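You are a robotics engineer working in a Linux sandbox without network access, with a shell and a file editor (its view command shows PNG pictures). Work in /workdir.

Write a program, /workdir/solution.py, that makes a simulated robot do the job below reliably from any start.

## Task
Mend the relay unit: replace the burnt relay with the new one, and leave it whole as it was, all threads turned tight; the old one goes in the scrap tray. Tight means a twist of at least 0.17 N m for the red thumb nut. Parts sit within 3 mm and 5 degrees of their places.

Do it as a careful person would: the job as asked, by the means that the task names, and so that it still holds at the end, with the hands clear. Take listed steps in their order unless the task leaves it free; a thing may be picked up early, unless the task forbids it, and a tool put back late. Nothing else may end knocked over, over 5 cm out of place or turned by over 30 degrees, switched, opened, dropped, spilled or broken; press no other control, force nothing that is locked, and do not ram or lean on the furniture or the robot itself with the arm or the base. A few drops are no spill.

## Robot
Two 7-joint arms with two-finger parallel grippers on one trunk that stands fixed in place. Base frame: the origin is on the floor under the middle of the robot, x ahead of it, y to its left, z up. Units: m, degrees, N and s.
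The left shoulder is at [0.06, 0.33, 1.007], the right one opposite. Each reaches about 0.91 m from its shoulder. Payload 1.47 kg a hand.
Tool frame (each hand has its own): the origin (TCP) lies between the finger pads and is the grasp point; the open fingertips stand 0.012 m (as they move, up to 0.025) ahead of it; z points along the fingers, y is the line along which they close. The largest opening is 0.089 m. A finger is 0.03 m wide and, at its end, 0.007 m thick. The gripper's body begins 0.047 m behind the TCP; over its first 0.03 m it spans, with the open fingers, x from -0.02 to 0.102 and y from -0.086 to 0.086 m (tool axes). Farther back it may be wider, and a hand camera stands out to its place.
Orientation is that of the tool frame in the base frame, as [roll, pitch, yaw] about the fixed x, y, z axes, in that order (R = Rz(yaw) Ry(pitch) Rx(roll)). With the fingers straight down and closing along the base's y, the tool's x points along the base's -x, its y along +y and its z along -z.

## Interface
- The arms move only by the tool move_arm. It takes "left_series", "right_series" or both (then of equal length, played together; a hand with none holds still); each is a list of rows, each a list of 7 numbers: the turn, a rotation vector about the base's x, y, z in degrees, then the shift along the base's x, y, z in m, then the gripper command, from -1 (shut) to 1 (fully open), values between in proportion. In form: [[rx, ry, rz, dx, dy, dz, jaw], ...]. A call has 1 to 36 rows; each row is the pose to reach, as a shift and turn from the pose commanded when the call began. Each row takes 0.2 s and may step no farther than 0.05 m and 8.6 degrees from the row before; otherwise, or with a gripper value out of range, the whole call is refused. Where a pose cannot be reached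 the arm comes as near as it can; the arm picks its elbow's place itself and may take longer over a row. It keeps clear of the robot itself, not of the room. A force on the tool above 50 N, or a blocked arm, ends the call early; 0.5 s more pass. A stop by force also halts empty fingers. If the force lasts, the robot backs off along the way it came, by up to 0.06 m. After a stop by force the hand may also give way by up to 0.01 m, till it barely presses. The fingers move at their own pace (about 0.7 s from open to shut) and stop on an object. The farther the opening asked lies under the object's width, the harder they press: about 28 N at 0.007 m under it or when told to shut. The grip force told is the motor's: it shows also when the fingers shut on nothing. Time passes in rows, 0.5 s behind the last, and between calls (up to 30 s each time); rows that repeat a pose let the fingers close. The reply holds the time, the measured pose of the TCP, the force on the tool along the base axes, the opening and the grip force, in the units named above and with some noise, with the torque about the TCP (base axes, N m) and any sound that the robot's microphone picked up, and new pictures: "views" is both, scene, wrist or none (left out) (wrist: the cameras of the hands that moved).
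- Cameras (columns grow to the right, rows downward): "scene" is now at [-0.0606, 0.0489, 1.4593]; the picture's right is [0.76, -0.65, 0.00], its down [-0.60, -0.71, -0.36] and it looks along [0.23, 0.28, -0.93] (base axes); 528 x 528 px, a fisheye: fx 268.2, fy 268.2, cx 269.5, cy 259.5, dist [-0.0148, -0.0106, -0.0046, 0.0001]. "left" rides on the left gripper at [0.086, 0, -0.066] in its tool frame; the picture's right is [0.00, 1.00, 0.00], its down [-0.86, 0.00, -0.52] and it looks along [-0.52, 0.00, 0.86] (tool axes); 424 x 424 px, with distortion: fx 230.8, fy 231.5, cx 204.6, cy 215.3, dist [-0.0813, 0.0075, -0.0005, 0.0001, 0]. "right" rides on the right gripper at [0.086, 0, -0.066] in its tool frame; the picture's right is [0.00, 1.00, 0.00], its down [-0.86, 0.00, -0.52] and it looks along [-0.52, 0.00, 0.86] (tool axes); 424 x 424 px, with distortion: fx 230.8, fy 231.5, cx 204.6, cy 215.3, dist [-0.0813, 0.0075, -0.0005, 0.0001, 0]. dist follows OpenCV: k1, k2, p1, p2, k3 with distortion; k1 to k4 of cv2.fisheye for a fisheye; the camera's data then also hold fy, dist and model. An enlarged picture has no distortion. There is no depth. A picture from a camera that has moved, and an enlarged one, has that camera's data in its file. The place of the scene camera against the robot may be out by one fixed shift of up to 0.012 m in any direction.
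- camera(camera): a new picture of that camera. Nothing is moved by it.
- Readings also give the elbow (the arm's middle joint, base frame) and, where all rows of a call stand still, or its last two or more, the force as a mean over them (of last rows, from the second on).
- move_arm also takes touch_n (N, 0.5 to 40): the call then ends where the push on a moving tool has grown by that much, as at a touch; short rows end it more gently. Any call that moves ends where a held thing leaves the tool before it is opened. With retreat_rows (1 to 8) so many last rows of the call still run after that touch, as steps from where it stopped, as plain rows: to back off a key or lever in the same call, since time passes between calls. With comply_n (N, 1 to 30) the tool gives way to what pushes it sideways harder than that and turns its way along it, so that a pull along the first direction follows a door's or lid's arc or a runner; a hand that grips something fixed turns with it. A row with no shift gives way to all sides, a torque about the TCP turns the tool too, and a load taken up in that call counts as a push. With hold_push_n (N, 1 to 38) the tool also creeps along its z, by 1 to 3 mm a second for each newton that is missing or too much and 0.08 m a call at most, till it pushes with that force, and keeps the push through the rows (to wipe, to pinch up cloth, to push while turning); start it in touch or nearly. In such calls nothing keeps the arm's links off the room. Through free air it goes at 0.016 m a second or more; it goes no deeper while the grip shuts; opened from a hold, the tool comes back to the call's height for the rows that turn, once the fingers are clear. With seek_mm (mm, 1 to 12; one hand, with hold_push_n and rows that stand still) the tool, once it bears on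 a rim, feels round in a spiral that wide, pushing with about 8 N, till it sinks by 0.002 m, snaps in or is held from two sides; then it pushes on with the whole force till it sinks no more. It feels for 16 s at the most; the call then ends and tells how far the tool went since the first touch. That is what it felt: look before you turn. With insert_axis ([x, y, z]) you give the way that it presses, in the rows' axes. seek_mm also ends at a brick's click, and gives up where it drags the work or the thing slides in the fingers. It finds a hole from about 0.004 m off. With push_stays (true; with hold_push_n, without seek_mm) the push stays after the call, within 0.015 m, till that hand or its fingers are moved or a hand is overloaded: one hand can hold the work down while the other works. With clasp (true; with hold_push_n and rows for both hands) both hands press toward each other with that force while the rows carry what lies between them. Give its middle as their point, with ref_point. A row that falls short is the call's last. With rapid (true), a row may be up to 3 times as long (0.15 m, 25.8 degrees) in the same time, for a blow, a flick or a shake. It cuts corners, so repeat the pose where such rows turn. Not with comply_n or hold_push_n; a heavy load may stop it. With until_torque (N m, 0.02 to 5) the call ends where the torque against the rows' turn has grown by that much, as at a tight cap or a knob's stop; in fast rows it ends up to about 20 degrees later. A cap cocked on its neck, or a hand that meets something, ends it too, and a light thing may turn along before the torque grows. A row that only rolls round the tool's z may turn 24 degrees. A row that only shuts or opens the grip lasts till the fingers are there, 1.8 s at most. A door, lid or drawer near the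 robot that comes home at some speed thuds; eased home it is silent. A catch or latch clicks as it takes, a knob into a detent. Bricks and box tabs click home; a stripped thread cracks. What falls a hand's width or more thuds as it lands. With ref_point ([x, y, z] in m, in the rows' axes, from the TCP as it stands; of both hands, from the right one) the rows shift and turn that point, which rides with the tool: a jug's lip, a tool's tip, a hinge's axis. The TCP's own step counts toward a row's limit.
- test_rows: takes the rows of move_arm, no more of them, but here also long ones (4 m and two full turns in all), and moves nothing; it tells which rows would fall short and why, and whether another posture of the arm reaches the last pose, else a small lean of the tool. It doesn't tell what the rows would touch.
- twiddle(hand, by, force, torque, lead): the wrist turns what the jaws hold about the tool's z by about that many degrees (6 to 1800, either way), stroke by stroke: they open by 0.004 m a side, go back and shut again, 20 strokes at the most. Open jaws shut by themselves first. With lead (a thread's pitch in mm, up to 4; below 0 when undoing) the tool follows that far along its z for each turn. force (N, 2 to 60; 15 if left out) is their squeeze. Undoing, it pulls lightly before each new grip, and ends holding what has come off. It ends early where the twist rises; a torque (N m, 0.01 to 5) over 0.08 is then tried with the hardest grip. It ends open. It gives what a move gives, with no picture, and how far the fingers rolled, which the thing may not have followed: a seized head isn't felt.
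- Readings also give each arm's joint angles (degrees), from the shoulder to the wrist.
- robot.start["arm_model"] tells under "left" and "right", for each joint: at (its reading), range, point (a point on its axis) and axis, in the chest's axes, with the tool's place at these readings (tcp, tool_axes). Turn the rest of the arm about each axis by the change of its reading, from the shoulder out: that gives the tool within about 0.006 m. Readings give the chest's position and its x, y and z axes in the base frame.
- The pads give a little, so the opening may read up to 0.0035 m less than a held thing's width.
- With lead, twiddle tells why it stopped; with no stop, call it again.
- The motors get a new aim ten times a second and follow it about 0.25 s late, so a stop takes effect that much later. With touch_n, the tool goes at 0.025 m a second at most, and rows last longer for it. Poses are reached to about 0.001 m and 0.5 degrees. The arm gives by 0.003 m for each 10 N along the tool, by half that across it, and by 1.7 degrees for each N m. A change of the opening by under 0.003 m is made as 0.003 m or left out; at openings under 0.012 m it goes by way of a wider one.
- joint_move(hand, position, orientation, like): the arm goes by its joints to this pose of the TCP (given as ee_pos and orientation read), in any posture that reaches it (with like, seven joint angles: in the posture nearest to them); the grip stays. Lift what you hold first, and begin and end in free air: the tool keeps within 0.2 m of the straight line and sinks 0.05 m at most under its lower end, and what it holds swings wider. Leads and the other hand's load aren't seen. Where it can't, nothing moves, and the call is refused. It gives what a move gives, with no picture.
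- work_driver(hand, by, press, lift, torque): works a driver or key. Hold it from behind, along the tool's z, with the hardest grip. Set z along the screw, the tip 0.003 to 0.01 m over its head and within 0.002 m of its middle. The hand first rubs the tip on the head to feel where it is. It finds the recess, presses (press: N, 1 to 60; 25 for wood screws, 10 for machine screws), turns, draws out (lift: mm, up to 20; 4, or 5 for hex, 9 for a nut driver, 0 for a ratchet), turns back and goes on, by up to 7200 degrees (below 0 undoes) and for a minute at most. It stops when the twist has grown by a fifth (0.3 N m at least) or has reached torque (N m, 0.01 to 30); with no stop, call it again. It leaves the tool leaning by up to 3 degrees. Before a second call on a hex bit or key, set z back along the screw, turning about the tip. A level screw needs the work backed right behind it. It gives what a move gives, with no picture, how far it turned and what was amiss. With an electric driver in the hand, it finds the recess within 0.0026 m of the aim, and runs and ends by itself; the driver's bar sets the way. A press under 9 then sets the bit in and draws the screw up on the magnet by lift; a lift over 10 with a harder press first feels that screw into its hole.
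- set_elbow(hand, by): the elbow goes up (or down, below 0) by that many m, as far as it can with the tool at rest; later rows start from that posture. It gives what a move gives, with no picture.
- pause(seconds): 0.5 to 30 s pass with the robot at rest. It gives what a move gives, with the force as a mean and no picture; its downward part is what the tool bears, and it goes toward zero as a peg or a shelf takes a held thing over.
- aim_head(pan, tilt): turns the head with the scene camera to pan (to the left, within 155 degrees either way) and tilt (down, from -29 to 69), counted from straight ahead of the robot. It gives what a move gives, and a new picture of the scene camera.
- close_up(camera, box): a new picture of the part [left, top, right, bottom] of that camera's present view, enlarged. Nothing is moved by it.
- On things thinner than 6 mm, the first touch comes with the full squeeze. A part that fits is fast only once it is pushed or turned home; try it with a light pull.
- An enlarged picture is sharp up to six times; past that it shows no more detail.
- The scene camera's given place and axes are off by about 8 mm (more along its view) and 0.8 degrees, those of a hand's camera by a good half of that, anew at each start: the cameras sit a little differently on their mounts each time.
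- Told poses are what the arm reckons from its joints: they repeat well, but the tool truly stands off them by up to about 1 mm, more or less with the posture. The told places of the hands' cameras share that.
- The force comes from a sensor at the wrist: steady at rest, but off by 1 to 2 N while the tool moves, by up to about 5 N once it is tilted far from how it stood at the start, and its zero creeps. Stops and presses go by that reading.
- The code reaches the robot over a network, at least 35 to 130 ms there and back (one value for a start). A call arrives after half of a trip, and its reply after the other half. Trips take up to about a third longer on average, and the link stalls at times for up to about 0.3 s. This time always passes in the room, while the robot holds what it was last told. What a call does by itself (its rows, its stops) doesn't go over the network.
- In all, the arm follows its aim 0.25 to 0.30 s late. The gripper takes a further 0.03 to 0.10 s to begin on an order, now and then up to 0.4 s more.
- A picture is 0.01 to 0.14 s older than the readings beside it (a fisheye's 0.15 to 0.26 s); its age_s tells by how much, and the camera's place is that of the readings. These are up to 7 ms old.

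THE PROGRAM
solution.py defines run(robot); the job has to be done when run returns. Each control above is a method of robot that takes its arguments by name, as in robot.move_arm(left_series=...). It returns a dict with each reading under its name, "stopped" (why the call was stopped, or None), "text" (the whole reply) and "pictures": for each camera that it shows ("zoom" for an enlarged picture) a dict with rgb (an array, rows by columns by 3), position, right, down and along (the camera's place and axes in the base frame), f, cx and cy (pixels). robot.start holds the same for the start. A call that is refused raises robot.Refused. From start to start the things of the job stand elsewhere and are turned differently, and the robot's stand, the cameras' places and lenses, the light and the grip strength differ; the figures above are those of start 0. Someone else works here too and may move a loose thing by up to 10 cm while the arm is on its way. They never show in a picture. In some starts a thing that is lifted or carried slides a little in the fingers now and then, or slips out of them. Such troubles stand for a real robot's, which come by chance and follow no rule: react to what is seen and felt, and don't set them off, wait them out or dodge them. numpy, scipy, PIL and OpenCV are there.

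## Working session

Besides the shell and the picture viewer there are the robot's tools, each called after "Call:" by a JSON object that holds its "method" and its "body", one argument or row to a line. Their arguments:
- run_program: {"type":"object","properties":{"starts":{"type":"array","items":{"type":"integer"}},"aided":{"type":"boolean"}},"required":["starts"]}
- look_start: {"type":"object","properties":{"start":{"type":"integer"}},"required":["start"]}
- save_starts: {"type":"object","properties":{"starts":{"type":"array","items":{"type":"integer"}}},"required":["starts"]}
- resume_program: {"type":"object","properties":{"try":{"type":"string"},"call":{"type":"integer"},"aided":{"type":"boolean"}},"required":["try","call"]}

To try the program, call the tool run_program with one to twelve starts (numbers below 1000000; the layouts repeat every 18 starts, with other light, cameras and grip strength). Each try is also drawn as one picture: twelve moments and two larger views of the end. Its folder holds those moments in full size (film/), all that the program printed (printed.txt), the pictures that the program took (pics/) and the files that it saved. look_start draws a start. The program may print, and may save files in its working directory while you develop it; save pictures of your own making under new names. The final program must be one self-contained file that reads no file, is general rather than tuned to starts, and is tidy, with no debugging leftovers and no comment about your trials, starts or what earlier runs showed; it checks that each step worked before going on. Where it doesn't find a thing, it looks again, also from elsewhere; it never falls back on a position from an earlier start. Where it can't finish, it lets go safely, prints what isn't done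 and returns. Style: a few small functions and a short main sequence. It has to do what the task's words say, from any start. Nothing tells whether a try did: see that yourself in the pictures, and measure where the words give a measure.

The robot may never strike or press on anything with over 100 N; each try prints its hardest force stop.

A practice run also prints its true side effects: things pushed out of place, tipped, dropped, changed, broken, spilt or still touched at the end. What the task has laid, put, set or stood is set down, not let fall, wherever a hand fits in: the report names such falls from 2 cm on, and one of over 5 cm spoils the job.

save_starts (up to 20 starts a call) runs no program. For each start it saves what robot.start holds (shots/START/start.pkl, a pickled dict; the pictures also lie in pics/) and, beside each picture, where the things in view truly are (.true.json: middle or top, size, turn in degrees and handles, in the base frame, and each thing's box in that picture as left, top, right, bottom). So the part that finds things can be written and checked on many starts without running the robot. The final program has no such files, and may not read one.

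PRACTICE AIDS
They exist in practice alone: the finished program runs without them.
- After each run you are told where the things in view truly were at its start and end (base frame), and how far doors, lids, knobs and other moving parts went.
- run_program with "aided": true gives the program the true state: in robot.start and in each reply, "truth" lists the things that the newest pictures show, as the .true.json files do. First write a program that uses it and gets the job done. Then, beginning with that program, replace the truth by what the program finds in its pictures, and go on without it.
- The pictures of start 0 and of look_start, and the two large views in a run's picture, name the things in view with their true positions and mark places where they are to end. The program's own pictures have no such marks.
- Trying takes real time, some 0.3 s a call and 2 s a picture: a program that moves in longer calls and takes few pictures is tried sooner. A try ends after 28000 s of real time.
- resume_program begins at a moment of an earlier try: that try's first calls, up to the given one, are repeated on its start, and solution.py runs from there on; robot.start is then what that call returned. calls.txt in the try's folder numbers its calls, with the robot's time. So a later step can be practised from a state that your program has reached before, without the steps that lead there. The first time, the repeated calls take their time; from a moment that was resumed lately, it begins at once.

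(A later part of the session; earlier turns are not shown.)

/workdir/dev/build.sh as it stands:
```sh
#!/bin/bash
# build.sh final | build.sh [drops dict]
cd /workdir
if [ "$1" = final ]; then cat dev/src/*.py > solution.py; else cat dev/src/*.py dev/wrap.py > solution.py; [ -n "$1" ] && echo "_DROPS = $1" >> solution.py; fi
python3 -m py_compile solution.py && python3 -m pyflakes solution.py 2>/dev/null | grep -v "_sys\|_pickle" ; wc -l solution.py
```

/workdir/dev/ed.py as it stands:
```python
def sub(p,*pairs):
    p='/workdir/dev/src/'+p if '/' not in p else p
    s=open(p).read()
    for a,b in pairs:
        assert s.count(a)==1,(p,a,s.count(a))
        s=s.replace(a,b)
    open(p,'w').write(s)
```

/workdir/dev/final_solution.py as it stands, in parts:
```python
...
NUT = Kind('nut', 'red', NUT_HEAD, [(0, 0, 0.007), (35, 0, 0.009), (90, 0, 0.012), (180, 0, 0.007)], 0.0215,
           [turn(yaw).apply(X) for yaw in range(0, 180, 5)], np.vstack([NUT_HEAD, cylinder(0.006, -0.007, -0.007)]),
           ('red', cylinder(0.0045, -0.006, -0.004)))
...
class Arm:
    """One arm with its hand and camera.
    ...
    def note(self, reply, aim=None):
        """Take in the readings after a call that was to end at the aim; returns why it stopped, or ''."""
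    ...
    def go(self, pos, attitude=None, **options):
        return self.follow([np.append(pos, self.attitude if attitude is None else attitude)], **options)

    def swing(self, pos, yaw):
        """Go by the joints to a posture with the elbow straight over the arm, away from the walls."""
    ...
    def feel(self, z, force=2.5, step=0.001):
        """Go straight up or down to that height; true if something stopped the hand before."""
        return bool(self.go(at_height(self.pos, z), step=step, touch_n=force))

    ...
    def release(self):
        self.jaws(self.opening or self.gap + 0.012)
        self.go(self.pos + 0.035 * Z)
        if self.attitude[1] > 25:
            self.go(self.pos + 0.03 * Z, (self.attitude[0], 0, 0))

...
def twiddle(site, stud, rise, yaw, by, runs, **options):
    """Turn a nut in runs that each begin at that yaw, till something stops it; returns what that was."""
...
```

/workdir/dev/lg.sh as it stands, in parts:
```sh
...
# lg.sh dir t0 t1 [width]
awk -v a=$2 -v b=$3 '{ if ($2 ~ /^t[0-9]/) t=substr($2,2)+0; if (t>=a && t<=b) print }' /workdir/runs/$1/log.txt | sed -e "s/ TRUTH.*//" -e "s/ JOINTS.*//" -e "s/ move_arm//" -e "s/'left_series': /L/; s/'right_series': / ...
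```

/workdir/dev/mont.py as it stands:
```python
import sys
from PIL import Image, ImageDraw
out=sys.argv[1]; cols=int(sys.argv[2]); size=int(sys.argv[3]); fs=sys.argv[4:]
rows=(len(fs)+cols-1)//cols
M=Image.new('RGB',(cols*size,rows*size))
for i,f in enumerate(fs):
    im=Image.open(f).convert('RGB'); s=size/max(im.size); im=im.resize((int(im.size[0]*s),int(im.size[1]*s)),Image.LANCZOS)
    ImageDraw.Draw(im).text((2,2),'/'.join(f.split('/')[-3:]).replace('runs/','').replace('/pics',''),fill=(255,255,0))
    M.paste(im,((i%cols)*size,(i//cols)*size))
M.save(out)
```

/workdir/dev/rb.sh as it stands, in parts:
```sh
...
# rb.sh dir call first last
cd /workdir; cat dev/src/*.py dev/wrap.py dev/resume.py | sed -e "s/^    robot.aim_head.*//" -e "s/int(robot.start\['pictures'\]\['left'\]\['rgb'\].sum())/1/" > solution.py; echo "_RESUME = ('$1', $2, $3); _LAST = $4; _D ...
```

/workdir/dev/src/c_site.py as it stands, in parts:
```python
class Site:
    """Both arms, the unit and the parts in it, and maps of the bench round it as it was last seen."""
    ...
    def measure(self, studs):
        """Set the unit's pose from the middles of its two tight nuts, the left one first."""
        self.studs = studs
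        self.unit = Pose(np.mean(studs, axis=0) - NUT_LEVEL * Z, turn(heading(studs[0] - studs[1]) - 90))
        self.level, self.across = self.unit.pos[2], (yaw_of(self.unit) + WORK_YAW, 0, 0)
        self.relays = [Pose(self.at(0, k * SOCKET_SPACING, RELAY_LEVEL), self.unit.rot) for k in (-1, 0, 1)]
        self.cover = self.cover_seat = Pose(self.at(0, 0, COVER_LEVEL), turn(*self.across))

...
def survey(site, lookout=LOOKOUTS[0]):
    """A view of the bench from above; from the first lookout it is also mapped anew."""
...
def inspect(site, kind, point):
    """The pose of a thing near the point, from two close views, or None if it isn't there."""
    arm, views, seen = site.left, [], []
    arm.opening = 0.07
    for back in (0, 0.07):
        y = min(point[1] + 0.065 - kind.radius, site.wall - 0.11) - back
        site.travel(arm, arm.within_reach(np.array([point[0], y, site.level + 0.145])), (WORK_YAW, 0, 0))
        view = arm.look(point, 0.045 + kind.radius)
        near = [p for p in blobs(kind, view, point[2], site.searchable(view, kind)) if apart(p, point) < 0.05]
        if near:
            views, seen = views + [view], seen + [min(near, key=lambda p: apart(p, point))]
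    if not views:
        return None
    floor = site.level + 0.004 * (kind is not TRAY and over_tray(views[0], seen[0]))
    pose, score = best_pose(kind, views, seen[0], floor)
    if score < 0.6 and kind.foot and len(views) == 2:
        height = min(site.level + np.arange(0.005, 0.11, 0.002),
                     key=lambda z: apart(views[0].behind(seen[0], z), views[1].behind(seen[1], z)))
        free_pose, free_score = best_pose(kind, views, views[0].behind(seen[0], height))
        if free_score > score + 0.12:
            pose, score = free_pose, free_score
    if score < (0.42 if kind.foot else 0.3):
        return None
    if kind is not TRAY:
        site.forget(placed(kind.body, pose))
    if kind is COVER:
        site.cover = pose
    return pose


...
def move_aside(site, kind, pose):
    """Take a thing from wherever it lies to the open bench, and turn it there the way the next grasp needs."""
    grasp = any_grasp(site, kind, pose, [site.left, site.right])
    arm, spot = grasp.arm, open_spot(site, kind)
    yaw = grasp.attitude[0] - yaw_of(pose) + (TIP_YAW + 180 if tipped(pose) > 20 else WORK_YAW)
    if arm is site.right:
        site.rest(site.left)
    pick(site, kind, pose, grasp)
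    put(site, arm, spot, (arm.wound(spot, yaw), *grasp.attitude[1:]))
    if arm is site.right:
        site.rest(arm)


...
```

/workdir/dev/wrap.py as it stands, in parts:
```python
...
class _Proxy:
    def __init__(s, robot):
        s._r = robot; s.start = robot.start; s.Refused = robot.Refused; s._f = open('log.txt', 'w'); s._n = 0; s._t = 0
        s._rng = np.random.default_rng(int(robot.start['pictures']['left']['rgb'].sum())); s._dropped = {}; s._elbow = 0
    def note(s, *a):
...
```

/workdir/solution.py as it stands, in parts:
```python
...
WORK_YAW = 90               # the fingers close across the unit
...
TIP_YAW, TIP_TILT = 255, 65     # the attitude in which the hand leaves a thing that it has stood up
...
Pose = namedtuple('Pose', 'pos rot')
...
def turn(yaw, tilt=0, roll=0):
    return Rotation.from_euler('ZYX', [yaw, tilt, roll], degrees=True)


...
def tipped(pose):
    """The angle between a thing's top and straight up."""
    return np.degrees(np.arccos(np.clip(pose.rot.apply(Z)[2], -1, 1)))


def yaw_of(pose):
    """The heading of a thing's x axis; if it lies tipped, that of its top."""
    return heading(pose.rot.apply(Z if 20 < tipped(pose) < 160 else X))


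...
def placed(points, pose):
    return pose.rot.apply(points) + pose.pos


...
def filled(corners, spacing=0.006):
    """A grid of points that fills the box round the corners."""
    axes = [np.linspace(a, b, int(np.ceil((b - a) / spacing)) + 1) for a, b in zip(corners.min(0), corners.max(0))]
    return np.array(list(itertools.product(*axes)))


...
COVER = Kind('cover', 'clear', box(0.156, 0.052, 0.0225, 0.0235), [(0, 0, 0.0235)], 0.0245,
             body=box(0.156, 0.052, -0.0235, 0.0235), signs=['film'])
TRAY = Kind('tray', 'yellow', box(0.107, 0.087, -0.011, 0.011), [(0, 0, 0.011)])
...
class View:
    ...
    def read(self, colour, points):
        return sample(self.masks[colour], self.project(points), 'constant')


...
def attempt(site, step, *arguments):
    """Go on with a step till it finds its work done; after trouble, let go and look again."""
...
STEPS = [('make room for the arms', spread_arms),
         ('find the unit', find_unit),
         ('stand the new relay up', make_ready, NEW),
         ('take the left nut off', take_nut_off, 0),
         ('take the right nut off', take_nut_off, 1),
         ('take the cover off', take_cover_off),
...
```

```bash
cd /workdir/dev; python3 - <<'EOF'
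from ed import sub
sub('c_site.py',
    ("    if score < 0.6 and kind.foot and len(views) == 2:\n", "    if score < 0.6 and kind is not TRAY and len(views) == 2:\n"),
    ("        if free_score > score + 0.12:\n", "        if free_score > min(score + 0.12, 1.3 * score):\n"),
    ("""    if score < (0.42 if kind.foot else 0.3):
        return None
""", """    on_tray = kind is COVER and views[0].read('yellow', placed(filled(kind.corners), pose)).mean() > 0.3
    if on_tray or score < (0.42 if kind.foot else 0.3):
        return None
""".replace('on_tray', 'is_tray')),
    ("""    yaw = grasp.attitude[0] - yaw_of(pose) + (TIP_YAW + 180 if tipped(pose) > 20 else WORK_YAW)
""", """    yaw = grasp.attitude[0] - yaw_of(pose) + (TIP_YAW + 180 if tipped(pose) > 20 else WORK_YAW)
    yaw = WORK_YAW if kind is COVER else yaw
"""))
EOF
cat > res2.py <<'EOF'


def _run(robot):
    shots = {side: robot.camera(camera=side) for side in ('right', 'left')}
    robot.start['pictures'] = {side: shots[side]['pictures'][side] for side in shots}
    site = Site(robot)
    site.left.mount = np.array(_MOUNT)
    site.measure([np.array([_U[0], _U[1] + s * 0.067, 0.814]) for s in (1, -1)])
    site.left.opening = 0
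    site.nut_on = [False, False]
    site.socket, site.cover = Pose(site.relays[1].pos, turn(90)), None
    site.relays = site.relays[::2]
    survey(site)
    for name, *step in STEPS[9:10]:
        print(name, attempt(site, *step))
    attempt(site, withdraw)
EOF
cd ..; cat dev/src/*.py dev/wrap.py dev/res2.py | sed -e "s/^    robot.aim_head.*//" -e "s/int(robot.start\['pictures'\]\['left'\]\['rgb'\].sum())/1/" > solution.py
echo "_U = (0.55, 0.1); _MOUNT = [0.00253833, 0.00240487, 0.00253964, -0.00145073, -0.00019561, 0.00423286]" >> solution.py; python3 -m py_compile solution.py; sed -n 288,303p runs/027_start905/calls.txt | tr '\n' ';'
```

```text
288 867.8 s close_up;289 869.5 s move_arm;290 872.0 s move_arm;291 873.5 s move_arm;292 874.8 s move_arm;293 877.9 s move_arm;294 879.0 s move_arm;295 880.1 s move_arm;296 882.5 s move_arm;297 885.0 s move_arm;298 890.8 s move_arm;299 891.7 s move_arm;300 893.5 s move_arm;301 896.2 s joint_move;302 896.4 s close_up;303 898.0 s move_arm;
```

Call:
{"method": "resume_program", "body": {
  "try": "027_start905",
  "call": 301,
  "aided": true
}}

```text
start 905: the program ran to its end; ended at 1009 s after 62 calls; force stops 0; side effects: none; picture: runs/028_start905/film.png
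truly, at the start (base frame, m): clear relay cover middle [0.55, 0.1, 0.783], turned -90.0 degrees; relay middle [0.55, 0.142, 0.782], turned -90.0 degrees; relay middle [0.533, -0.056, 0.754], turned 43.0 degrees; relay middle [0.55, 0.058, 0.782], turned -90.0 degrees; red thumb nut middle [0.55, 0.167, 0.814], turned -90.0 degrees; red thumb nut middle [0.55, 0.033, 0.814], turned -90.0 degrees; burnt relay middle [0.55, 0.1, 0.782], turned -90.0 degrees; switcher scrap top [0.39, 0.091, 0.744], turned -15.0 degrees; scrap tray middle [0.39, 0.091, 0.751], turned -15.0 degrees; wing nut middle [0.652, -0.32, 0.784], turned -90.0 degrees
truly, at the end (base frame, m): clear relay cover middle [0.551, 0.099, 0.784], turned -90.0 degrees; relay middle [0.55, 0.142, 0.782], turned -90.0 degrees; relay middle [0.55, 0.1, 0.782], turned -90.0 degrees; relay middle [0.55, 0.058, 0.782], turned -90.0 degrees; red thumb nut middle [0.489, 0.221, 0.747], turned -42.0 degrees; red thumb nut middle [0.53, -0.039, 0.747], turned -63.0 degrees; burnt relay middle [0.393, 0.091, 0.762], turned -90.0 degrees; switcher scrap top [0.39, 0.091, 0.744], turned -15.0 degrees; relay unit leaflet middle [0.788, 0.179, 0.873], turned -84.0 degrees; parts scale tare button middle [0.614, -0.585, 0.779], slid to -0.0 (shut 0.0, open 0.002); scrap tray middle [0.39, 0.091, 0.751], turned -15.0 degrees; wing nut middle [0.652, -0.32, 0.784], turned -90.0 degrees; steel parts dish middle [0.67, -0.32, 0.781], turned -90.0 degrees; nut middle [0.69, -0.34, 0.778], turned -50.0 degrees; parts scale middle [0.7, -0.53, 0.769], turned -90.0 degrees
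truly, parts that move: parts scale tare button slides from 0 (shut) to 2 (open) mm: -0 at the start, -0 to -0 on the way, -0 at the end; top left desk drawer slides from 0 (shut) to 330 (open) mm: 0 at the start, 0 to 0 on the way, 0 at the end
t1002.4 put the cover on True
t1009.0 calls 62 cpu 2 elbow y 0.3549
```

```bash
cd /workdir; grep -v "close_up\|joint_move" runs/028_start905/log.txt | sed -e 's/ JOINTS.*//' -e "s/move_arm //" -e "s/'left_series'/n/" | cut -c1-210 | tail -48
```

```text
17 t924.8 travel<inspect<find<make_ready {n: 6} [0.4294, 0.1067, 0.8852] [90, 0, 0] gap 0.07 F[0.8, 0.0, -0.5]
      # best_pose cover -> (P([0.4341, 0.1825, 0.7635],yaw 108,tip 0),0.2506)
      # best_pose cover -> (P([0.4289, 0.1776, 0.7755],yaw 106,tip 12),0.3916)
      # plan_grasp cover -> G(left,[0.0, 0.0, 24.5],[106.0, 0.0, 0.0],0.067)
19 t927.5 travel<pick<move_aside<make_ready {n: 6} [0.4289, 0.1778, 0.8551] [106, 0, 0] gap 0.0673 F[0.7, 0.0, -0.7]
      # fit cover -> (P([0.4285, 0.1778, 0.7755],yaw 106,tip 12),0.4840)
21 t929.3 travel<take<pick<move_aside {n: 5} [0.4291, 0.1777, 0.8472] [106, 0, 0] gap 0.0673 F[0.8, -0.3, -0.5]
22 t932.4 feel<take<pick<move_aside {n: 12, 'touch_n': 4} [0.429, 0.1777, 0.8001] [106, 0, 0] gap 0.0673 F[0.8, -0.2, -0.4]
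23 t934.0 jaws<grip<take<pick {n: 1} [0.4293, 0.1776, 0.8005] [106, 0, 0] gap 0.0551 F[0.4, 0.0, 2.3]
24 t935.3 feel<take<pick<move_aside {n: 3, 'touch_n': 8} [0.4292, 0.1778, 0.8074] [106, 0, 0] gap 0.0551 F[0.7, 0.0, -1.5]
25 t939.1 travel<put<move_aside<make_ready {n: 16} [0.3898, 0.3602, 0.8249] [90, 0, 0] gap 0.0551 F[0.9, -0.4, -1.4]
26 t940.6 feel<put<move_aside<make_ready {n: 4, 'touch_n': 4} [0.39, 0.3601, 0.81] [90, 0, 0] gap 0.0551 F[1.0, -0.2, -1.4]
27 t944.0 feel<put<move_aside<make_ready {n: 25, 'touch_n': 2.5} [0.39, 0.3602, 0.7995] [90, 0, 0] gap 0.0551 F[0.3, -0.1, -0.8] || stopped in row 14 (left hand): the force on the tool changed by as much as was
28 t945.0 jaws<release<put<move_aside {n: 1} [0.39, 0.3602, 0.7996] [90, 0, 0] gap 0.0673 F[0.6, -0.4, -0.6]
29 t946.1 release<put<move_aside<make_ready {n: 2} [0.3895, 0.3601, 0.8353] [90, 0, 0] gap 0.0673 F[1.1, -0.2, -0.5]
30 t949.1 travel<rise<survey<find {n: 12} [0.4998, 0.0993, 0.9006] [90, 0, 0] gap 0.0 F[0.8, -0.1, -0.7]
33 t953.5 swing<travel<inspect<find {n: 1} [0.4799, 0.15, 1.09] [0, 0, 0] gap 0.07 F[0.8, -0.3, -0.8]
35 t958.3 travel<inspect<find<make_ready {n: 7} [0.4019, 0.1234, 0.8851] [90, 0, 0] gap 0.07 F[0.7, -0.3, -0.4]
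37 t960.3 travel<inspect<find<make_ready {n: 6} [0.402, 0.0531, 0.8847] [90, 0, 0] gap 0.07 F[0.8, -0.3, -0.5]
39 t963.8 travel<inspect<find<make_ready {n: 13} [0.3838, 0.3517, 0.8849] [90, 0, 0] gap 0.07 F[0.7, -0.3, -0.5]
41 t965.9 travel<inspect<find<make_ready {n: 6} [0.3841, 0.2813, 0.8848] [90, 0, 0] gap 0.07 F[0.9, -0.2, -0.7]
      # best_pose cover -> (P([0.387, 0.3596, 0.7635],yaw 91,tip 0),0.5598)
      # best_pose cover -> (P([0.387, 0.3598, 0.7631],yaw 91,tip 0),0.5619)
      # plan_grasp cover -> G(left,[0.0, 0.0, 24.5],[91.0, 0.0, 0.0],0.070)
43 t968.4 travel<pick<bring<put_cover_on {n: 6} [0.3863, 0.3598, 0.843] [91, 0, 0] gap 0.07 F[0.7, -0.5, -0.5]
      # fit cover -> (P([0.387, 0.3594, 0.7635],yaw 91,tip 0),0.4793)
45 t970.2 travel<take<pick<bring {n: 5} [0.387, 0.3597, 0.8226] [91, 0, 0] gap 0.07 F[0.9, -0.3, -0.7]
46 t972.7 feel<take<pick<bring {n: 9, 'touch_n': 4} [0.3871, 0.3598, 0.7879] [91, 0, 0] gap 0.07 F[0.9, -0.2, -0.5]
47 t974.5 jaws<grip<take<pick {n: 1} [0.3868, 0.3597, 0.7877] [91, 0, 0] gap 0.0521 F[0.7, 0.1, -0.2]
48 t975.8 feel<take<pick<bring {n: 3, 'touch_n': 8} [0.3871, 0.3598, 0.7962] [91, 0, 0] gap 0.0521 F[0.8, 0.0, -1.4]
49 t981.6 travel<bring<put_cover_on<_run {n: 26} [0.5502, 0.1005, 0.8792] [90, 0, 0] gap 0.0521 F[0.7, -0.2, -1.6]
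      # bring cover -> 0.8077
50 t985.1 feel<seat<put_cover_on<_run {n: 14, 'touch_n': 3} [0.5499, 0.1, 0.8235] [90, 0, 0] gap 0.0521 F[0.6, -0.4, -1.5]
51 t987.4 feel<seat<put_cover_on<_run {n: 25, 'touch_n': 2.5} [0.5499, 0.1001, 0.8178] [90, 0, 0] gap 0.0521 F[0.1, 0.2, -0.7] || stopped in row 8 (left hand): the force on the tool changed by as much as was as
52 t989.9 seat<put_cover_on<_run {n: 5, 'hold_push_n': 8, 'seek_mm': 4} [0.55, 0.0996, 0.8077] [90, 0, 0] gap 0.0521 F[0.7, -0.2, -1.0] || the left tool went since the first touch: [-0.0004, -0.0004, -0.0093] |
      # seat  -> True
53 t991.0 jaws<release<put_cover_on<_run {n: 1} [0.55, 0.0996, 0.8076] [90, 0, 0] gap 0.0644 F[0.7, -0.5, -0.6]
54 t992.0 release<put_cover_on<_run {n: 2} [0.5504, 0.0993, 0.8424] [90, 0, 0] gap 0.0644 F[1.1, -0.4, -0.7]
55 t994.3 travel<feel_top<put_cover_on<_run {n: 5} [0.5496, 0.0995, 0.8747] [90, 0, 0] gap 0.0 F[0.7, -0.3, -0.6]
56 t997.0 feel<feel_top<put_cover_on<_run {n: 10, 'touch_n': 2.5} [0.5499, 0.0999, 0.8473] [90, 0, 0] gap 0.0 F[0.9, -0.3, -0.5]
57 t1001.5 feel<feel_top<put_cover_on<_run {n: 31, 'touch_n': 2} [0.5502, 0.0995, 0.8311] [90, 0, 0] gap 0.0 F[0.8, -0.2, -0.4] || stopped in row 19 (left hand): the force on the tool changed by as much as was 
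58 t1002.4 feel_top<put_cover_on<_run {n: 1} [0.55, 0.1004, 0.8506] [90, 0, 0] gap 0.0 F[0.9, -0.6, -1.1]
      # feel_top  -> 0.0666
      # PRINT put the cover on True
59 t1003.4 jaws<release<let_go<withdraw {n: 1} [0.5503, 0.1003, 0.8511] [90, 0, 0] gap 0.0119 F[0.9, -0.7, -1.0]
60 t1004.5 release<let_go<withdraw<_run {n: 2} [0.55, 0.1, 0.8862] [90, 0, 0] gap 0.0119 F[1.0, -0.3, -0.7]
61 t1006.4 travel<rise<rest<withdraw {n: 6} [0.4996, 0.1005, 0.8999] [90, 0, 0] gap 0.0119 F[0.9, -0.5, -0.7]
      # PRINT calls 62 cpu 2 elbow y 0.3549
```

```bash
cd /workdir; dev/build.sh final; cp solution.py dev/final_solution.py; grep -n "truth\|open(\|pickle\|_DROPS\|_RESUME" solution.py; md5sum solution.py
```

```text
1122 solution.py
154db092843cf8e6e45fdb7750bac7c0  solution.py
```

Call:
{"method": "run_program", "body": {
  "starts": [905,912,913,914,915,916,917,1013,1121,1230,1339,1448]
}}

```text
start 905: the program ran to its end; ended at 1425 s after 453 calls; force stops 0; side effects: none; picture: runs/029_start905/film.png
truly, at the start (base frame, m): clear relay cover middle [0.55, 0.1, 0.783], turned -90.0 degrees; relay middle [0.55, 0.142, 0.782], turned -90.0 degrees; relay middle [0.533, -0.056, 0.754], turned 43.0 degrees; relay middle [0.55, 0.058, 0.782], turned -90.0 degrees; red thumb nut middle [0.55, 0.167, 0.814], turned -90.0 degrees; red thumb nut middle [0.55, 0.033, 0.814], turned -90.0 degrees; burnt relay middle [0.55, 0.1, 0.782], turned -90.0 degrees; switcher scrap top [0.39, 0.091, 0.744], turned -15.0 degrees; scrap tray middle [0.39, 0.091, 0.751], turned -15.0 degrees; wing nut middle [0.652, -0.32, 0.784], turned -90.0 degrees
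truly, at the end (base frame, m): clear relay cover middle [0.55, 0.1, 0.783], turned -90.0 degrees; relay middle [0.55, 0.142, 0.782], turned -90.0 degrees; relay middle [0.55, 0.1, 0.782], turned -90.0 degrees; relay middle [0.55, 0.058, 0.782], turned -90.0 degrees; red thumb nut middle [0.55, 0.167, 0.814], turned -43.0 degrees; red thumb nut middle [0.55, 0.033, 0.814], turned -83.0 degrees; burnt relay middle [0.392, 0.091, 0.762], turned -90.0 degrees; switcher scrap top [0.39, 0.091, 0.744], turned -15.0 degrees; relay unit leaflet middle [0.788, 0.179, 0.873], turned -84.0 degrees; parts scale tare button middle [0.614, -0.585, 0.779], slid to -0.0 (shut 0.0, open 0.002); scrap tray middle [0.39, 0.091, 0.751], turned -15.0 degrees; wing nut middle [0.652, -0.32, 0.784], turned -90.0 degrees; steel parts dish middle [0.67, -0.32, 0.781], turned -90.0 degrees; nut middle [0.69, -0.34, 0.778], turned -50.0 degrees; parts scale middle [0.7, -0.53, 0.769], turned -90.0 degrees
truly, parts that move: parts scale tare button slides from 0 (shut) to 2 (open) mm: -0 at the start, -0 to -0 on the way, -0 at the end; top left desk drawer slides from 0 (shut) to 330 (open) mm: 0 at the start, 0 to 0 on the way, 0 at the end
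The relay unit is mended.

start 912: the program ran to its end; ended at 1409 s after 468 calls; force stops 0; side effects: none; picture: runs/029_start912/film.png
truly, at the start (base frame, m): clear relay cover middle [0.65, 0.1, 0.783], turned -90.0 degrees; relay middle [0.65, 0.142, 0.782], turned -90.0 degrees; relay middle [0.563, 0.118, 0.754], turned 119.0 degrees; relay middle [0.65, 0.058, 0.782], turned -90.0 degrees; red thumb nut middle [0.65, 0.167, 0.814], turned -90.0 degrees; red thumb nut middle [0.65, 0.033, 0.814], turned -90.0 degrees; burnt relay middle [0.65, 0.1, 0.782], turned -90.0 degrees; switcher scrap top [0.662, 0.283, 0.744], turned 13.0 degrees; scrap tray middle [0.662, 0.283, 0.751], turned 13.0 degrees
truly, at the end (base frame, m): clear relay cover middle [0.65, 0.1, 0.783], turned -90.0 degrees; relay middle [0.65, 0.142, 0.782], turned -90.0 degrees; relay middle [0.65, 0.1, 0.782], turned -90.0 degrees; relay middle [0.65, 0.058, 0.782], turned -90.0 degrees; red thumb nut middle [0.65, 0.167, 0.814], turned -56.0 degrees; burnt relay middle [0.663, 0.284, 0.762], turned -90.0 degrees; switcher scrap top [0.662, 0.283, 0.744], turned 13.0 degrees; scrap tray middle [0.662, 0.283, 0.751], turned 13.0 degrees
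the fingers missed the new relay; looking again
The relay unit is mended.

start 913: the program ran to its end; ended at 1434 s after 485 calls; force stops 0; side effects: none; picture: runs/029_start913/film.png
truly, at the start (base frame, m): clear relay cover middle [0.6, 0.1, 0.783], turned -90.0 degrees; relay middle [0.6, 0.142, 0.782], turned -90.0 degrees; relay middle [0.493, 0.087, 0.754], turned -148.0 degrees; relay middle [0.6, 0.058, 0.782], turned -90.0 degrees; red thumb nut middle [0.6, 0.167, 0.814], turned -90.0 degrees; red thumb nut middle [0.6, 0.033, 0.814], turned -90.0 degrees; burnt relay middle [0.6, 0.1, 0.782], turned -90.0 degrees; switcher scrap top [0.604, 0.275, 0.744], turned -4.0 degrees; scrap tray middle [0.604, 0.275, 0.751], turned -4.0 degrees
truly, at the end (base frame, m): clear relay cover middle [0.6, 0.1, 0.783], turned -90.0 degrees; relay middle [0.6, 0.142, 0.782], turned -90.0 degrees; relay middle [0.6, 0.1, 0.782], turned -90.0 degrees; relay middle [0.6, 0.058, 0.782], turned -90.0 degrees; red thumb nut middle [0.6, 0.167, 0.814], turned -82.0 degrees; red thumb nut middle [0.6, 0.033, 0.814], turned 90.0 degrees; burnt relay middle [0.606, 0.277, 0.762], turned -90.0 degrees; switcher scrap top [0.604, 0.275, 0.744], turned -4.0 degrees; scrap tray middle [0.604, 0.275, 0.751], turned -4.0 degrees; relay unit leaflet middle [0.851, 0.21, 0.873], turned -80.0 degrees; parts scale tare button middle [0.664, -0.585, 0.779], slid to -0.0 (shut 0.0, open 0.002)
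truly, parts that move: parts scale tare button slides from 0 (shut) to 2 (open) mm: -0 at the start, -0 to -0 on the way, -0 at the end; top left desk drawer slides from 0 (shut) to 330 (open) mm: 0 at the start, 0 to 0 on the way, 0 at the end
the new relay slipped out of the fingers; looking again
the cover is no longer where it was; looking again
The relay unit is mended.

start 914: the program ran to its end; ended at 1423 s after 445 calls; force stops 0; side effects: none; picture: runs/029_start914/film.png
truly, at the start (base frame, m): clear relay cover middle [0.6, 0.15, 0.783], turned -90.0 degrees; relay middle [0.6, 0.192, 0.782], turned -90.0 degrees; relay middle [0.409, 0.161, 0.754], turned -67.0 degrees; relay middle [0.6, 0.108, 0.782], turned -90.0 degrees; red thumb nut middle [0.6, 0.217, 0.814], turned -90.0 degrees; red thumb nut middle [0.6, 0.083, 0.814], turned -90.0 degrees; burnt relay middle [0.6, 0.15, 0.782], turned -90.0 degrees; switcher scrap top [0.509, 0.352, 0.744], turned -91.0 degrees; scrap tray middle [0.509, 0.352, 0.751], turned -91.0 degrees; wing nut middle [0.702, -0.27, 0.784], turned -90.0 degrees
truly, at the end (base frame, m): clear relay cover middle [0.6, 0.15, 0.783], turned -90.0 degrees; relay middle [0.6, 0.192, 0.782], turned -90.0 degrees; relay middle [0.6, 0.15, 0.782], turned -91.0 degrees; relay middle [0.6, 0.108, 0.782], turned -90.0 degrees; red thumb nut middle [0.6, 0.217, 0.814], turned -82.0 degrees; red thumb nut middle [0.6, 0.083, 0.814], turned -81.0 degrees; burnt relay middle [0.51, 0.353, 0.762], turned -90.0 degrees; switcher scrap top [0.509, 0.352, 0.744], turned -91.0 degrees; scrap tray middle [0.509, 0.352, 0.751], turned -91.0 degrees; parts scale tare button middle [0.664, -0.535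, 0.779], slid to -0.0 (shut 0.0, open 0.002)
truly, parts that move: parts scale tare button slides from 0 (shut) to 2 (open) mm: -0 at the start, -0 to -0 on the way, -0 at the end; top left desk drawer slides from 0 (shut) to 330 (open) mm: 0 at the start, 0 to 0 on the way, 0 at the end
The relay unit is mended.

start 915: the program ran to its end; ended at 1431 s after 472 calls; force stops 0; side effects: none; picture: runs/029_start915/film.png
truly, at the start (base frame, m): clear relay cover middle [0.65, 0.2, 0.783], turned -90.0 degrees; relay middle [0.65, 0.242, 0.782], turned -90.0 degrees; relay middle [0.517, 0.296, 0.754], turned -112.0 degrees; relay middle [0.65, 0.158, 0.782], turned -90.0 degrees; red thumb nut middle [0.65, 0.267, 0.814], turned -90.0 degrees; red thumb nut middle [0.65, 0.133, 0.814], turned -90.0 degrees; burnt relay middle [0.65, 0.2, 0.782], turned -90.0 degrees; switcher scrap top [0.702, 0.439, 0.744], turned -97.0 degrees; wing nut middle [0.752, -0.22, 0.784], turned -90.0 degrees
truly, at the end (base frame, m): clear relay cover middle [0.65, 0.2, 0.783], turned -90.0 degrees; relay middle [0.65, 0.242, 0.782], turned -90.0 degrees; relay middle [0.65, 0.2, 0.782], turned -90.0 degrees; relay middle [0.65, 0.158, 0.782], turned -90.0 degrees; red thumb nut middle [0.65, 0.267, 0.814], turned -48.0 degrees; red thumb nut middle [0.65, 0.133, 0.814], turned -52.0 degrees; burnt relay middle [0.703, 0.439, 0.762], turned -90.0 degrees; switcher scrap top [0.702, 0.439, 0.744], turned -97.0 degrees; scrap tray middle [0.702, 0.439, 0.751], turned -97.0 degrees; parts scale tare button middle [0.714, -0.485, 0.779], slid to -0.0 (shut 0.0, open 0.002)
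truly, parts that move: parts scale tare button slides from 0 (shut) to 2 (open) mm: -0 at the start, -0 to -0 on the way, -0 at the end
the nut slipped out of the fingers; looking again
The relay unit is mended.

start 916: the program ran to its end; ended at 1414 s after 449 calls; force stops 0; side effects: none; picture: runs/029_start916/film.png
truly, at the start (base frame, m): clear relay cover middle [0.6, 0.2, 0.783], turned -90.0 degrees; relay middle [0.6, 0.242, 0.782], turned -90.0 degrees; relay middle [0.539, 0.021, 0.754], turned -104.0 degrees; relay middle [0.6, 0.158, 0.782], turned -90.0 degrees; red thumb nut middle [0.6, 0.267, 0.814], turned -90.0 degrees; red thumb nut middle [0.6, 0.133, 0.814], turned -90.0 degrees; burnt relay middle [0.6, 0.2, 0.782], turned -90.0 degrees; switcher scrap top [0.62, 0.425, 0.744], turned -83.0 degrees; scrap tray middle [0.62, 0.425, 0.751], turned -83.0 degrees
truly, at the end (base frame, m): clear relay cover middle [0.6, 0.2, 0.783], turned -90.0 degrees; relay middle [0.6, 0.242, 0.782], turned -90.0 degrees; relay middle [0.6, 0.2, 0.782], turned -90.0 degrees; relay middle [0.6, 0.158, 0.782], turned -90.0 degrees; red thumb nut middle [0.6, 0.267, 0.814], turned -45.0 degrees; red thumb nut middle [0.6, 0.133, 0.814], turned -62.0 degrees; burnt relay middle [0.621, 0.425, 0.762], turned -90.0 degrees; switcher scrap top [0.62, 0.425, 0.744], turned -83.0 degrees; scrap tray middle [0.62, 0.425, 0.751], turned -83.0 degrees; relay unit leaflet middle [0.804, 0.288, 0.873], turned -91.0 degrees; parts scale tare button middle [0.664, -0.485, 0.779], slid to -0.0 (shut 0.0, open 0.002)
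truly, parts that move: parts scale tare button slides from 0 (shut) to 2 (open) mm: -0 at the start, -0 to -0 on the way, -0 at the end; top left desk drawer slides from 0 (shut) to 330 (open) mm: 0 at the start, 0 to 0 on the way, 0 at the end
the cover does not go over the studs; looking again
The relay unit is mended.

start 917: the program ran to its end; ended at 1387 s after 447 calls; force stops 0; side effects: none; picture: runs/029_start917/film.png
truly, at the start (base frame, m): clear relay cover middle [0.55, 0.1, 0.783], turned -90.0 degrees; relay middle [0.55, 0.142, 0.782], turned -90.0 degrees; relay middle [0.55, -0.132, 0.754], turned -173.0 degrees; relay middle [0.55, 0.058, 0.782], turned -90.0 degrees; red thumb nut middle [0.55, 0.167, 0.814], turned -90.0 degrees; red thumb nut middle [0.55, 0.033, 0.814], turned -90.0 degrees; burnt relay middle [0.55, 0.1, 0.782], turned -90.0 degrees; switcher scrap top [0.553, 0.326, 0.744], turned -114.0 degrees; scrap tray middle [0.553, 0.326, 0.751], turned -114.0 degrees; wing nut middle [0.652, -0.32, 0.784], turned -90.0 degrees; nut middle [0.688, -0.3, 0.778], turned -80.0 degrees; relay unit leaflet middle [0.83, 0.217, 0.873], turned -102.0 degrees; steel parts dish middle [0.67, -0.32, 0.781], turned -90.0 degrees; nut middle [0.69, -0.34, 0.778], turned -50.0 degrees
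truly, at the end (base frame, m): clear relay cover middle [0.55, 0.1, 0.783], turned -90.0 degrees; relay middle [0.55, 0.142, 0.782], turned -90.0 degrees; relay middle [0.55, 0.1, 0.782], turned -90.0 degrees; relay middle [0.55, 0.058, 0.782], turned -90.0 degrees; red thumb nut middle [0.55, 0.167, 0.814], turned -52.0 degrees; red thumb nut middle [0.55, 0.033, 0.814], turned -87.0 degrees; burnt relay middle [0.554, 0.326, 0.762], turned -90.0 degrees; switcher scrap top [0.553, 0.326, 0.744], turned -114.0 degrees; scrap tray middle [0.553, 0.326, 0.751], turned -114.0 degrees; relay unit leaflet middle [0.83, 0.217, 0.873], turned -102.0 degrees; parts scale tare button middle [0.614, -0.585, 0.779], slid to -0.0 (shut 0.0, open 0.002); wing nut middle [0.652, -0.32, 0.784], turned -90.0 degrees; steel parts dish middle [0.67, -0.32, 0.781], turned -90.0 degrees; nut middle [0.69, -0.34, 0.778], turned -50.0 degrees; parts scale middle [0.7, -0.53, 0.769], turned -90.0 degrees
truly, parts that move: parts scale tare button slides from 0 (shut) to 2 (open) mm: -0 at the start, -0 to -0 on the way, -0 at the end; top left desk drawer slides from 0 (shut) to 330 (open) mm: 0 at the start, 0 to 0 on the way, 0 at the end
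The relay unit is mended.

start 1013: the program ran to its end; ended at 1654 s after 583 calls; force stops 0; side effects: none; picture: runs/029_start1013/film.png
truly, at the start (base frame, m): clear relay cover middle [0.55, 0.1, 0.783], turned -90.0 degrees; relay middle [0.55, 0.142, 0.782], turned -90.0 degrees; relay middle [0.533, -0.056, 0.754], turned 43.0 degrees; relay middle [0.55, 0.058, 0.782], turned -90.0 degrees; red thumb nut middle [0.55, 0.167, 0.814], turned -90.0 degrees; red thumb nut middle [0.55, 0.033, 0.814], turned -90.0 degrees; burnt relay middle [0.55, 0.1, 0.782], turned -90.0 degrees; switcher scrap top [0.39, 0.091, 0.744], turned -15.0 degrees; scrap tray middle [0.39, 0.091, 0.751], turned -15.0 degrees; relay unit leaflet middle [0.788, 0.179, 0.873], turned -84.0 degrees
truly, at the end (base frame, m): clear relay cover middle [0.55, 0.099, 0.783], turned -90.0 degrees; relay middle [0.55, 0.142, 0.782], turned -90.0 degrees; relay middle [0.55, 0.1, 0.782], turned -90.0 degrees; relay middle [0.55, 0.058, 0.782], turned -90.0 degrees; red thumb nut middle [0.55, 0.167, 0.814], turned -54.0 degrees; red thumb nut middle [0.55, 0.033, 0.814], turned -81.0 degrees; burnt relay middle [0.392, 0.093, 0.762], turned -90.0 degrees; switcher scrap top [0.39, 0.091, 0.744], turned -15.0 degrees; relay unit leaflet middle [0.788, 0.179, 0.873], turned -84.0 degrees; parts scale tare button middle [0.614, -0.585, 0.779], slid to -0.0 (shut 0.0, open 0.002); scrap tray middle [0.39, 0.091, 0.751], turned -15.0 degrees; wing nut middle [0.652, -0.32, 0.784], turned -90.0 degrees; steel parts dish middle [0.67, -0.32, 0.781], turned -90.0 degrees; nut middle [0.69, -0.34, 0.778], turned -50.0 degrees; parts scale middle [0.7, -0.53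, 0.769], turned -90.0 degrees
truly, parts that move: parts scale tare button slides from 0 (shut) to 2 (open) mm: -0 at the start, -0 to -0 on the way, -0 at the end; top left desk drawer slides from 0 (shut) to 330 (open) mm: 0 at the start, 0 to 0 on the way, 0 at the end
the new relay slipped out of the fingers; looking again
the fingers missed the new relay; looking again
the cover slipped out of the fingers; looking again
the cover does not go over the studs; looking again
The relay unit is mended.

start 1121: the program ran to its end; ended at 1481 s after 474 calls; force stops 0; side effects: none; picture: runs/029_start1121/film.png
truly, at the start (base frame, m): clear relay cover middle [0.55, 0.1, 0.783], turned -90.0 degrees; relay middle [0.55, 0.142, 0.782], turned -90.0 degrees; relay middle [0.533, -0.056, 0.754], turned 43.0 degrees; relay middle [0.55, 0.058, 0.782], turned -90.0 degrees; red thumb nut middle [0.55, 0.167, 0.814], turned -90.0 degrees; red thumb nut middle [0.55, 0.033, 0.814], turned -90.0 degrees; burnt relay middle [0.55, 0.1, 0.782], turned -90.0 degrees; switcher scrap top [0.39, 0.091, 0.744], turned -15.0 degrees; scrap tray middle [0.39, 0.091, 0.751], turned -15.0 degrees; nut middle [0.688, -0.3, 0.778], turned -80.0 degrees; steel parts dish middle [0.67, -0.32, 0.781], turned -90.0 degrees
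truly, at the end (base frame, m): clear relay cover middle [0.55, 0.1, 0.783], turned -90.0 degrees; relay middle [0.55, 0.142, 0.782], turned -90.0 degrees; relay middle [0.55, 0.1, 0.782], turned -90.0 degrees; relay middle [0.55, 0.058, 0.782], turned -90.0 degrees; red thumb nut middle [0.55, 0.167, 0.814], turned -39.0 degrees; red thumb nut middle [0.55, 0.033, 0.814], turned -85.0 degrees; burnt relay middle [0.393, 0.092, 0.762], turned -90.0 degrees; switcher scrap top [0.39, 0.091, 0.744], turned -15.0 degrees; relay unit leaflet middle [0.788, 0.179, 0.873], turned -84.0 degrees; parts scale tare button middle [0.614, -0.585, 0.779], slid to -0.0 (shut 0.0, open 0.002); scrap tray middle [0.39, 0.091, 0.751], turned -15.0 degrees; wing nut middle [0.652, -0.32, 0.784], turned -90.0 degrees; steel parts dish middle [0.67, -0.32, 0.781], turned -90.0 degrees; nut middle [0.69, -0.34, 0.778], turned -50.0 degrees; parts scale middle [0.7, -0.53, 0.769], turned -90.0 degrees; nut middle [0.688, -0.3, 0.778], turned -80.0 degrees
truly, parts that move: parts scale tare button slides from 0 (shut) to 2 (open) mm: -0 at the start, -0 to -0 on the way, -0 at the end; top left desk drawer slides from 0 (shut) to 330 (open) mm: 0 at the start, 0 to 0 on the way, 0 at the end
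the fingers missed the nut; looking again
The relay unit is mended.

start 1230: the program ran to its end; ended at 1422 s after 454 calls; force stops 0; side effects: none; picture: runs/029_start1230/film.png
truly, at the start (base frame, m): clear relay cover middle [0.6, 0.1, 0.783], turned -90.0 degrees; relay middle [0.6, 0.142, 0.782], turned -90.0 degrees; relay middle [0.518, 0.058, 0.754], turned 141.0 degrees; relay middle [0.6, 0.058, 0.782], turned -90.0 degrees; red thumb nut middle [0.6, 0.167, 0.814], turned -90.0 degrees; red thumb nut middle [0.6, 0.033, 0.814], turned -90.0 degrees; burnt relay middle [0.6, 0.1, 0.782], turned -90.0 degrees; switcher scrap top [0.621, 0.341, 0.744], turned -111.0 degrees; scrap tray middle [0.621, 0.341, 0.751], turned -111.0 degrees
truly, at the end (base frame, m): clear relay cover middle [0.6, 0.1, 0.783], turned -90.0 degrees; relay middle [0.6, 0.142, 0.782], turned -90.0 degrees; relay middle [0.6, 0.1, 0.782], turned -90.0 degrees; relay middle [0.6, 0.058, 0.782], turned -90.0 degrees; red thumb nut middle [0.6, 0.167, 0.814], turned -74.0 degrees; red thumb nut middle [0.6, 0.033, 0.814], turned -91.0 degrees; burnt relay middle [0.623, 0.341, 0.762], turned -90.0 degrees; switcher scrap top [0.621, 0.341, 0.744], turned -111.0 degrees; scrap tray middle [0.621, 0.341, 0.751], turned -111.0 degrees; parts scale tare button middle [0.664, -0.585, 0.779], slid to -0.0 (shut 0.0, open 0.002)
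truly, parts that move: parts scale tare button slides from 0 (shut) to 2 (open) mm: -0 at the start, -0 to -0 on the way, -0 at the end
The relay unit is mended.

start 1339: the program ran to its end; ended at 1447 s after 487 calls; force stops 0; side effects: none; picture: runs/029_start1339/film.png
truly, at the start (base frame, m): clear relay cover middle [0.7, 0.1, 0.783], turned -90.0 degrees; relay middle [0.7, 0.142, 0.782], turned -90.0 degrees; relay middle [0.606, 0.004, 0.754], turned 118.0 degrees; relay middle [0.7, 0.058, 0.782], turned -90.0 degrees; red thumb nut middle [0.7, 0.167, 0.814], turned -90.0 degrees; red thumb nut middle [0.7, 0.033, 0.814], turned -90.0 degrees; burnt relay middle [0.7, 0.1, 0.782], turned -90.0 degrees; switcher scrap top [0.637, 0.284, 0.744], turned 76.0 degrees; scrap tray middle [0.637, 0.284, 0.751], turned 76.0 degrees
truly, at the end (base frame, m): clear relay cover middle [0.7, 0.099, 0.783], turned -90.0 degrees; relay middle [0.7, 0.142, 0.782], turned -90.0 degrees; relay middle [0.7, 0.1, 0.782], turned -90.0 degrees; relay middle [0.7, 0.058, 0.782], turned -90.0 degrees; red thumb nut middle [0.7, 0.167, 0.814], turned -87.0 degrees; red thumb nut middle [0.7, 0.033, 0.814], turned -77.0 degrees; burnt relay middle [0.639, 0.285, 0.762], turned -90.0 degrees; switcher scrap top [0.637, 0.284, 0.744], turned 76.0 degrees; scrap tray middle [0.637, 0.284, 0.751], turned 76.0 degrees
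truly, parts that move: top left desk drawer slides from 0 (shut) to 330 (open) mm: 0 at the start, 0 to 0 on the way, 0 at the end
the nut is no longer where it was; looking again
The relay unit is mended.

start 1448: the program ran to its end; ended at 1409 s after 453 calls; force stops 0; side effects: none; picture: runs/029_start1448/film.png
truly, at the start (base frame, m): clear relay cover middle [0.6, 0.1, 0.783], turned -90.0 degrees; relay middle [0.6, 0.142, 0.782], turned -90.0 degrees; relay middle [0.754, -0.109, 0.754], turned -71.0 degrees; relay middle [0.6, 0.058, 0.782], turned -90.0 degrees; red thumb nut middle [0.6, 0.167, 0.814], turned -90.0 degrees; red thumb nut middle [0.6, 0.033, 0.814], turned -90.0 degrees; burnt relay middle [0.6, 0.1, 0.782], turned -90.0 degrees; switcher scrap top [0.578, 0.278, 0.744], turned -115.0 degrees; scrap tray middle [0.578, 0.278, 0.751], turned -115.0 degrees; wing nut middle [0.702, -0.32, 0.784], turned -90.0 degrees; steel parts dish middle [0.72, -0.32, 0.781], turned -90.0 degrees
truly, at the end (base frame, m): clear relay cover middle [0.6, 0.1, 0.783], turned -90.0 degrees; relay middle [0.6, 0.142, 0.782], turned -90.0 degrees; relay middle [0.6, 0.1, 0.782], turned -90.0 degrees; relay middle [0.6, 0.058, 0.782], turned -90.0 degrees; red thumb nut middle [0.6, 0.167, 0.814], turned -58.0 degrees; red thumb nut middle [0.6, 0.033, 0.814], turned -82.0 degrees; burnt relay middle [0.579, 0.278, 0.762], turned -90.0 degrees; switcher scrap top [0.578, 0.278, 0.744], turned -115.0 degrees; scrap tray middle [0.578, 0.278, 0.751], turned -115.0 degrees; relay unit leaflet middle [0.835, 0.23, 0.873], turned -85.0 degrees; parts scale tare button middle [0.664, -0.585, 0.779], slid to -0.0 (shut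 0.0, open 0.002)
truly, parts that move: parts scale tare button slides from 0 (shut) to 2 (open) mm: -0 at the start, -0 to -0 on the way, -0 at the end; feet drawer slides from 0 (shut) to 125 (open) mm: 0 at the start, 0 to 0 on the way, 0 at the end; nuts drawer slides from 0 (shut) to 125 (open) mm: 0 at the start, 0 to 0 on the way, 0 at the end; wing nuts drawer slides from 0 (shut) to 125 (open) mm: 0 at the start, 0 to 0 on the way, 0 at the end; washers drawer slides from 0 (shut) to 125 (open) mm: 0 at the start, 0 to 0 on the way, 0 at the end
The relay unit is mended.
```

```bash
cd /workdir; f=$(ls runs/029_start912/pics/*_zoom.png | tail -8 | head -4); python3 dev/mont.py dev/m.png 4 380 $f
cat > dev/twist_test.py <<'EOF'


def nut_truth(robot, stud):
    truth = robot.camera(camera='left')['truth']
    nuts = [t for t in truth if 'thumb' in t['name'] and np.linalg.norm(np.array(t['centre']) - stud) < 0.02]
    return int(nuts[0]['yaw']) if nuts else None


def run(robot):
    shots = {side: robot.camera(camera=side) for side in ('right', 'left')}
    robot.start['pictures'] = {side: shots[side]['pictures'][side] for side in shots}
    arm = Arm(robot, 'left')
    arm.opening = 0.038
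    arm.swing(np.array([0.55, 0.1, 0.90]), 90)
    for side in (1, -1):
        stud = np.array([0.6, 0.1 + 0.067 * side, 0.814])
        arm.go(stud + 0.06 * Z, (130, 0, 0))
        line = [f'nut {side} before {nut_truth(robot, stud)}']
        for limit in (0.17, 0.25, 1.0, 1.0):
            arm.go(stud + 0.06 * Z, (130, 0, 0))
            arm.feel(stud[2] + NUT.grip, 4, 0.004)
            reply = robot.twiddle(hand='left', by=90, force=60, lead=0.8, torque=limit)
            arm.note(reply)
            arm.opening = 0.038
            arm.release()
            line.append(f"{limit}: {nut_truth(robot, stud)} {'reached' if 'asked' in (reply['stopped'] or '') else 'slid'}")
        print(' | '.join(line))
        arm.go(stud + 0.06 * Z)
    arm.swing(np.array([0.5, 0.1, 1.05]), 10)
EOF
cat dev/final_solution.py dev/twist_test.py > solution.py; python3 -m py_compile solution.py; tail -1 runs/029_start913/calls.txt
```

```text
485 1433.9 s joint_move
```

View /workdir/dev/m.png

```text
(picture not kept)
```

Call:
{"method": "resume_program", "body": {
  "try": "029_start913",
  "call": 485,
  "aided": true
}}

```text
start 913: the program ran to its end; ended at 1575 s after 59 calls; force stops 0; side effects: none; picture: runs/030_start913/film.png
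truly, at the start (base frame, m): clear relay cover middle [0.6, 0.1, 0.783], turned -90.0 degrees; relay middle [0.6, 0.142, 0.782], turned -90.0 degrees; relay middle [0.493, 0.087, 0.754], turned -148.0 degrees; relay middle [0.6, 0.058, 0.782], turned -90.0 degrees; red thumb nut middle [0.6, 0.167, 0.814], turned -90.0 degrees; red thumb nut middle [0.6, 0.033, 0.814], turned -90.0 degrees; burnt relay middle [0.6, 0.1, 0.782], turned -90.0 degrees; switcher scrap top [0.604, 0.275, 0.744], turned -4.0 degrees; scrap tray middle [0.604, 0.275, 0.751], turned -4.0 degrees
truly, at the end (base frame, m): clear relay cover middle [0.6, 0.1, 0.783], turned -90.0 degrees; relay middle [0.6, 0.142, 0.782], turned -90.0 degrees; relay middle [0.6, 0.1, 0.782], turned -90.0 degrees; relay middle [0.6, 0.058, 0.782], turned -90.0 degrees; red thumb nut middle [0.6, 0.167, 0.814], turned -85.0 degrees; red thumb nut middle [0.6, 0.033, 0.814], turned 79.0 degrees; burnt relay middle [0.606, 0.277, 0.762], turned -90.0 degrees; switcher scrap top [0.604, 0.275, 0.744], turned -4.0 degrees; scrap tray middle [0.604, 0.275, 0.751], turned -4.0 degrees; relay unit leaflet middle [0.851, 0.21, 0.873], turned -80.0 degrees; parts scale tare button middle [0.664, -0.585, 0.779], slid to -0.0 (shut 0.0, open 0.002)
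truly, parts that move: parts scale tare button slides from 0 (shut) to 2 (open) mm: -0 at the start, -0 to -0 on the way, -0 at the end; top left desk drawer slides from 0 (shut) to 330 (open) mm: 0 at the start, 0 to 0 on the way, 0 at the end
nut 1 before -82 | 0.17: -82 reached | 0.25: -83 reached | 1.0: -84 slid | 1.0: -85 slid
nut -1 before 90 | 0.17: 91 reached | 0.25: 90 reached | 1.0: 81 slid | 1.0: 79 slid
```

```bash
cd /workdir; cp dev/final_solution.py solution.py; md5sum solution.py runs/029_start1448/solution.py; python3 -m pyflakes solution.py; grep -n "truth\|open(\|pickle" solution.py; tail -12 solution.py
```

```text
154db092843cf8e6e45fdb7750bac7c0  solution.py
154db092843cf8e6e45fdb7750bac7c0  runs/029_start1448/solution.py
         ('see that the burnt relay is still in the tray', scrap_old_relay)]


def run(robot):
    site = Site(robot)
    for number, (_, *step) in enumerate(STEPS):
        if not attempt(site, *step):
            print('Not done:', '; '.join(name for name, *_ in STEPS[number:]))
            break
    else:
        print('The relay unit is mended.')
    attempt(site, withdraw)
python3.13: No module named pyflakes
```

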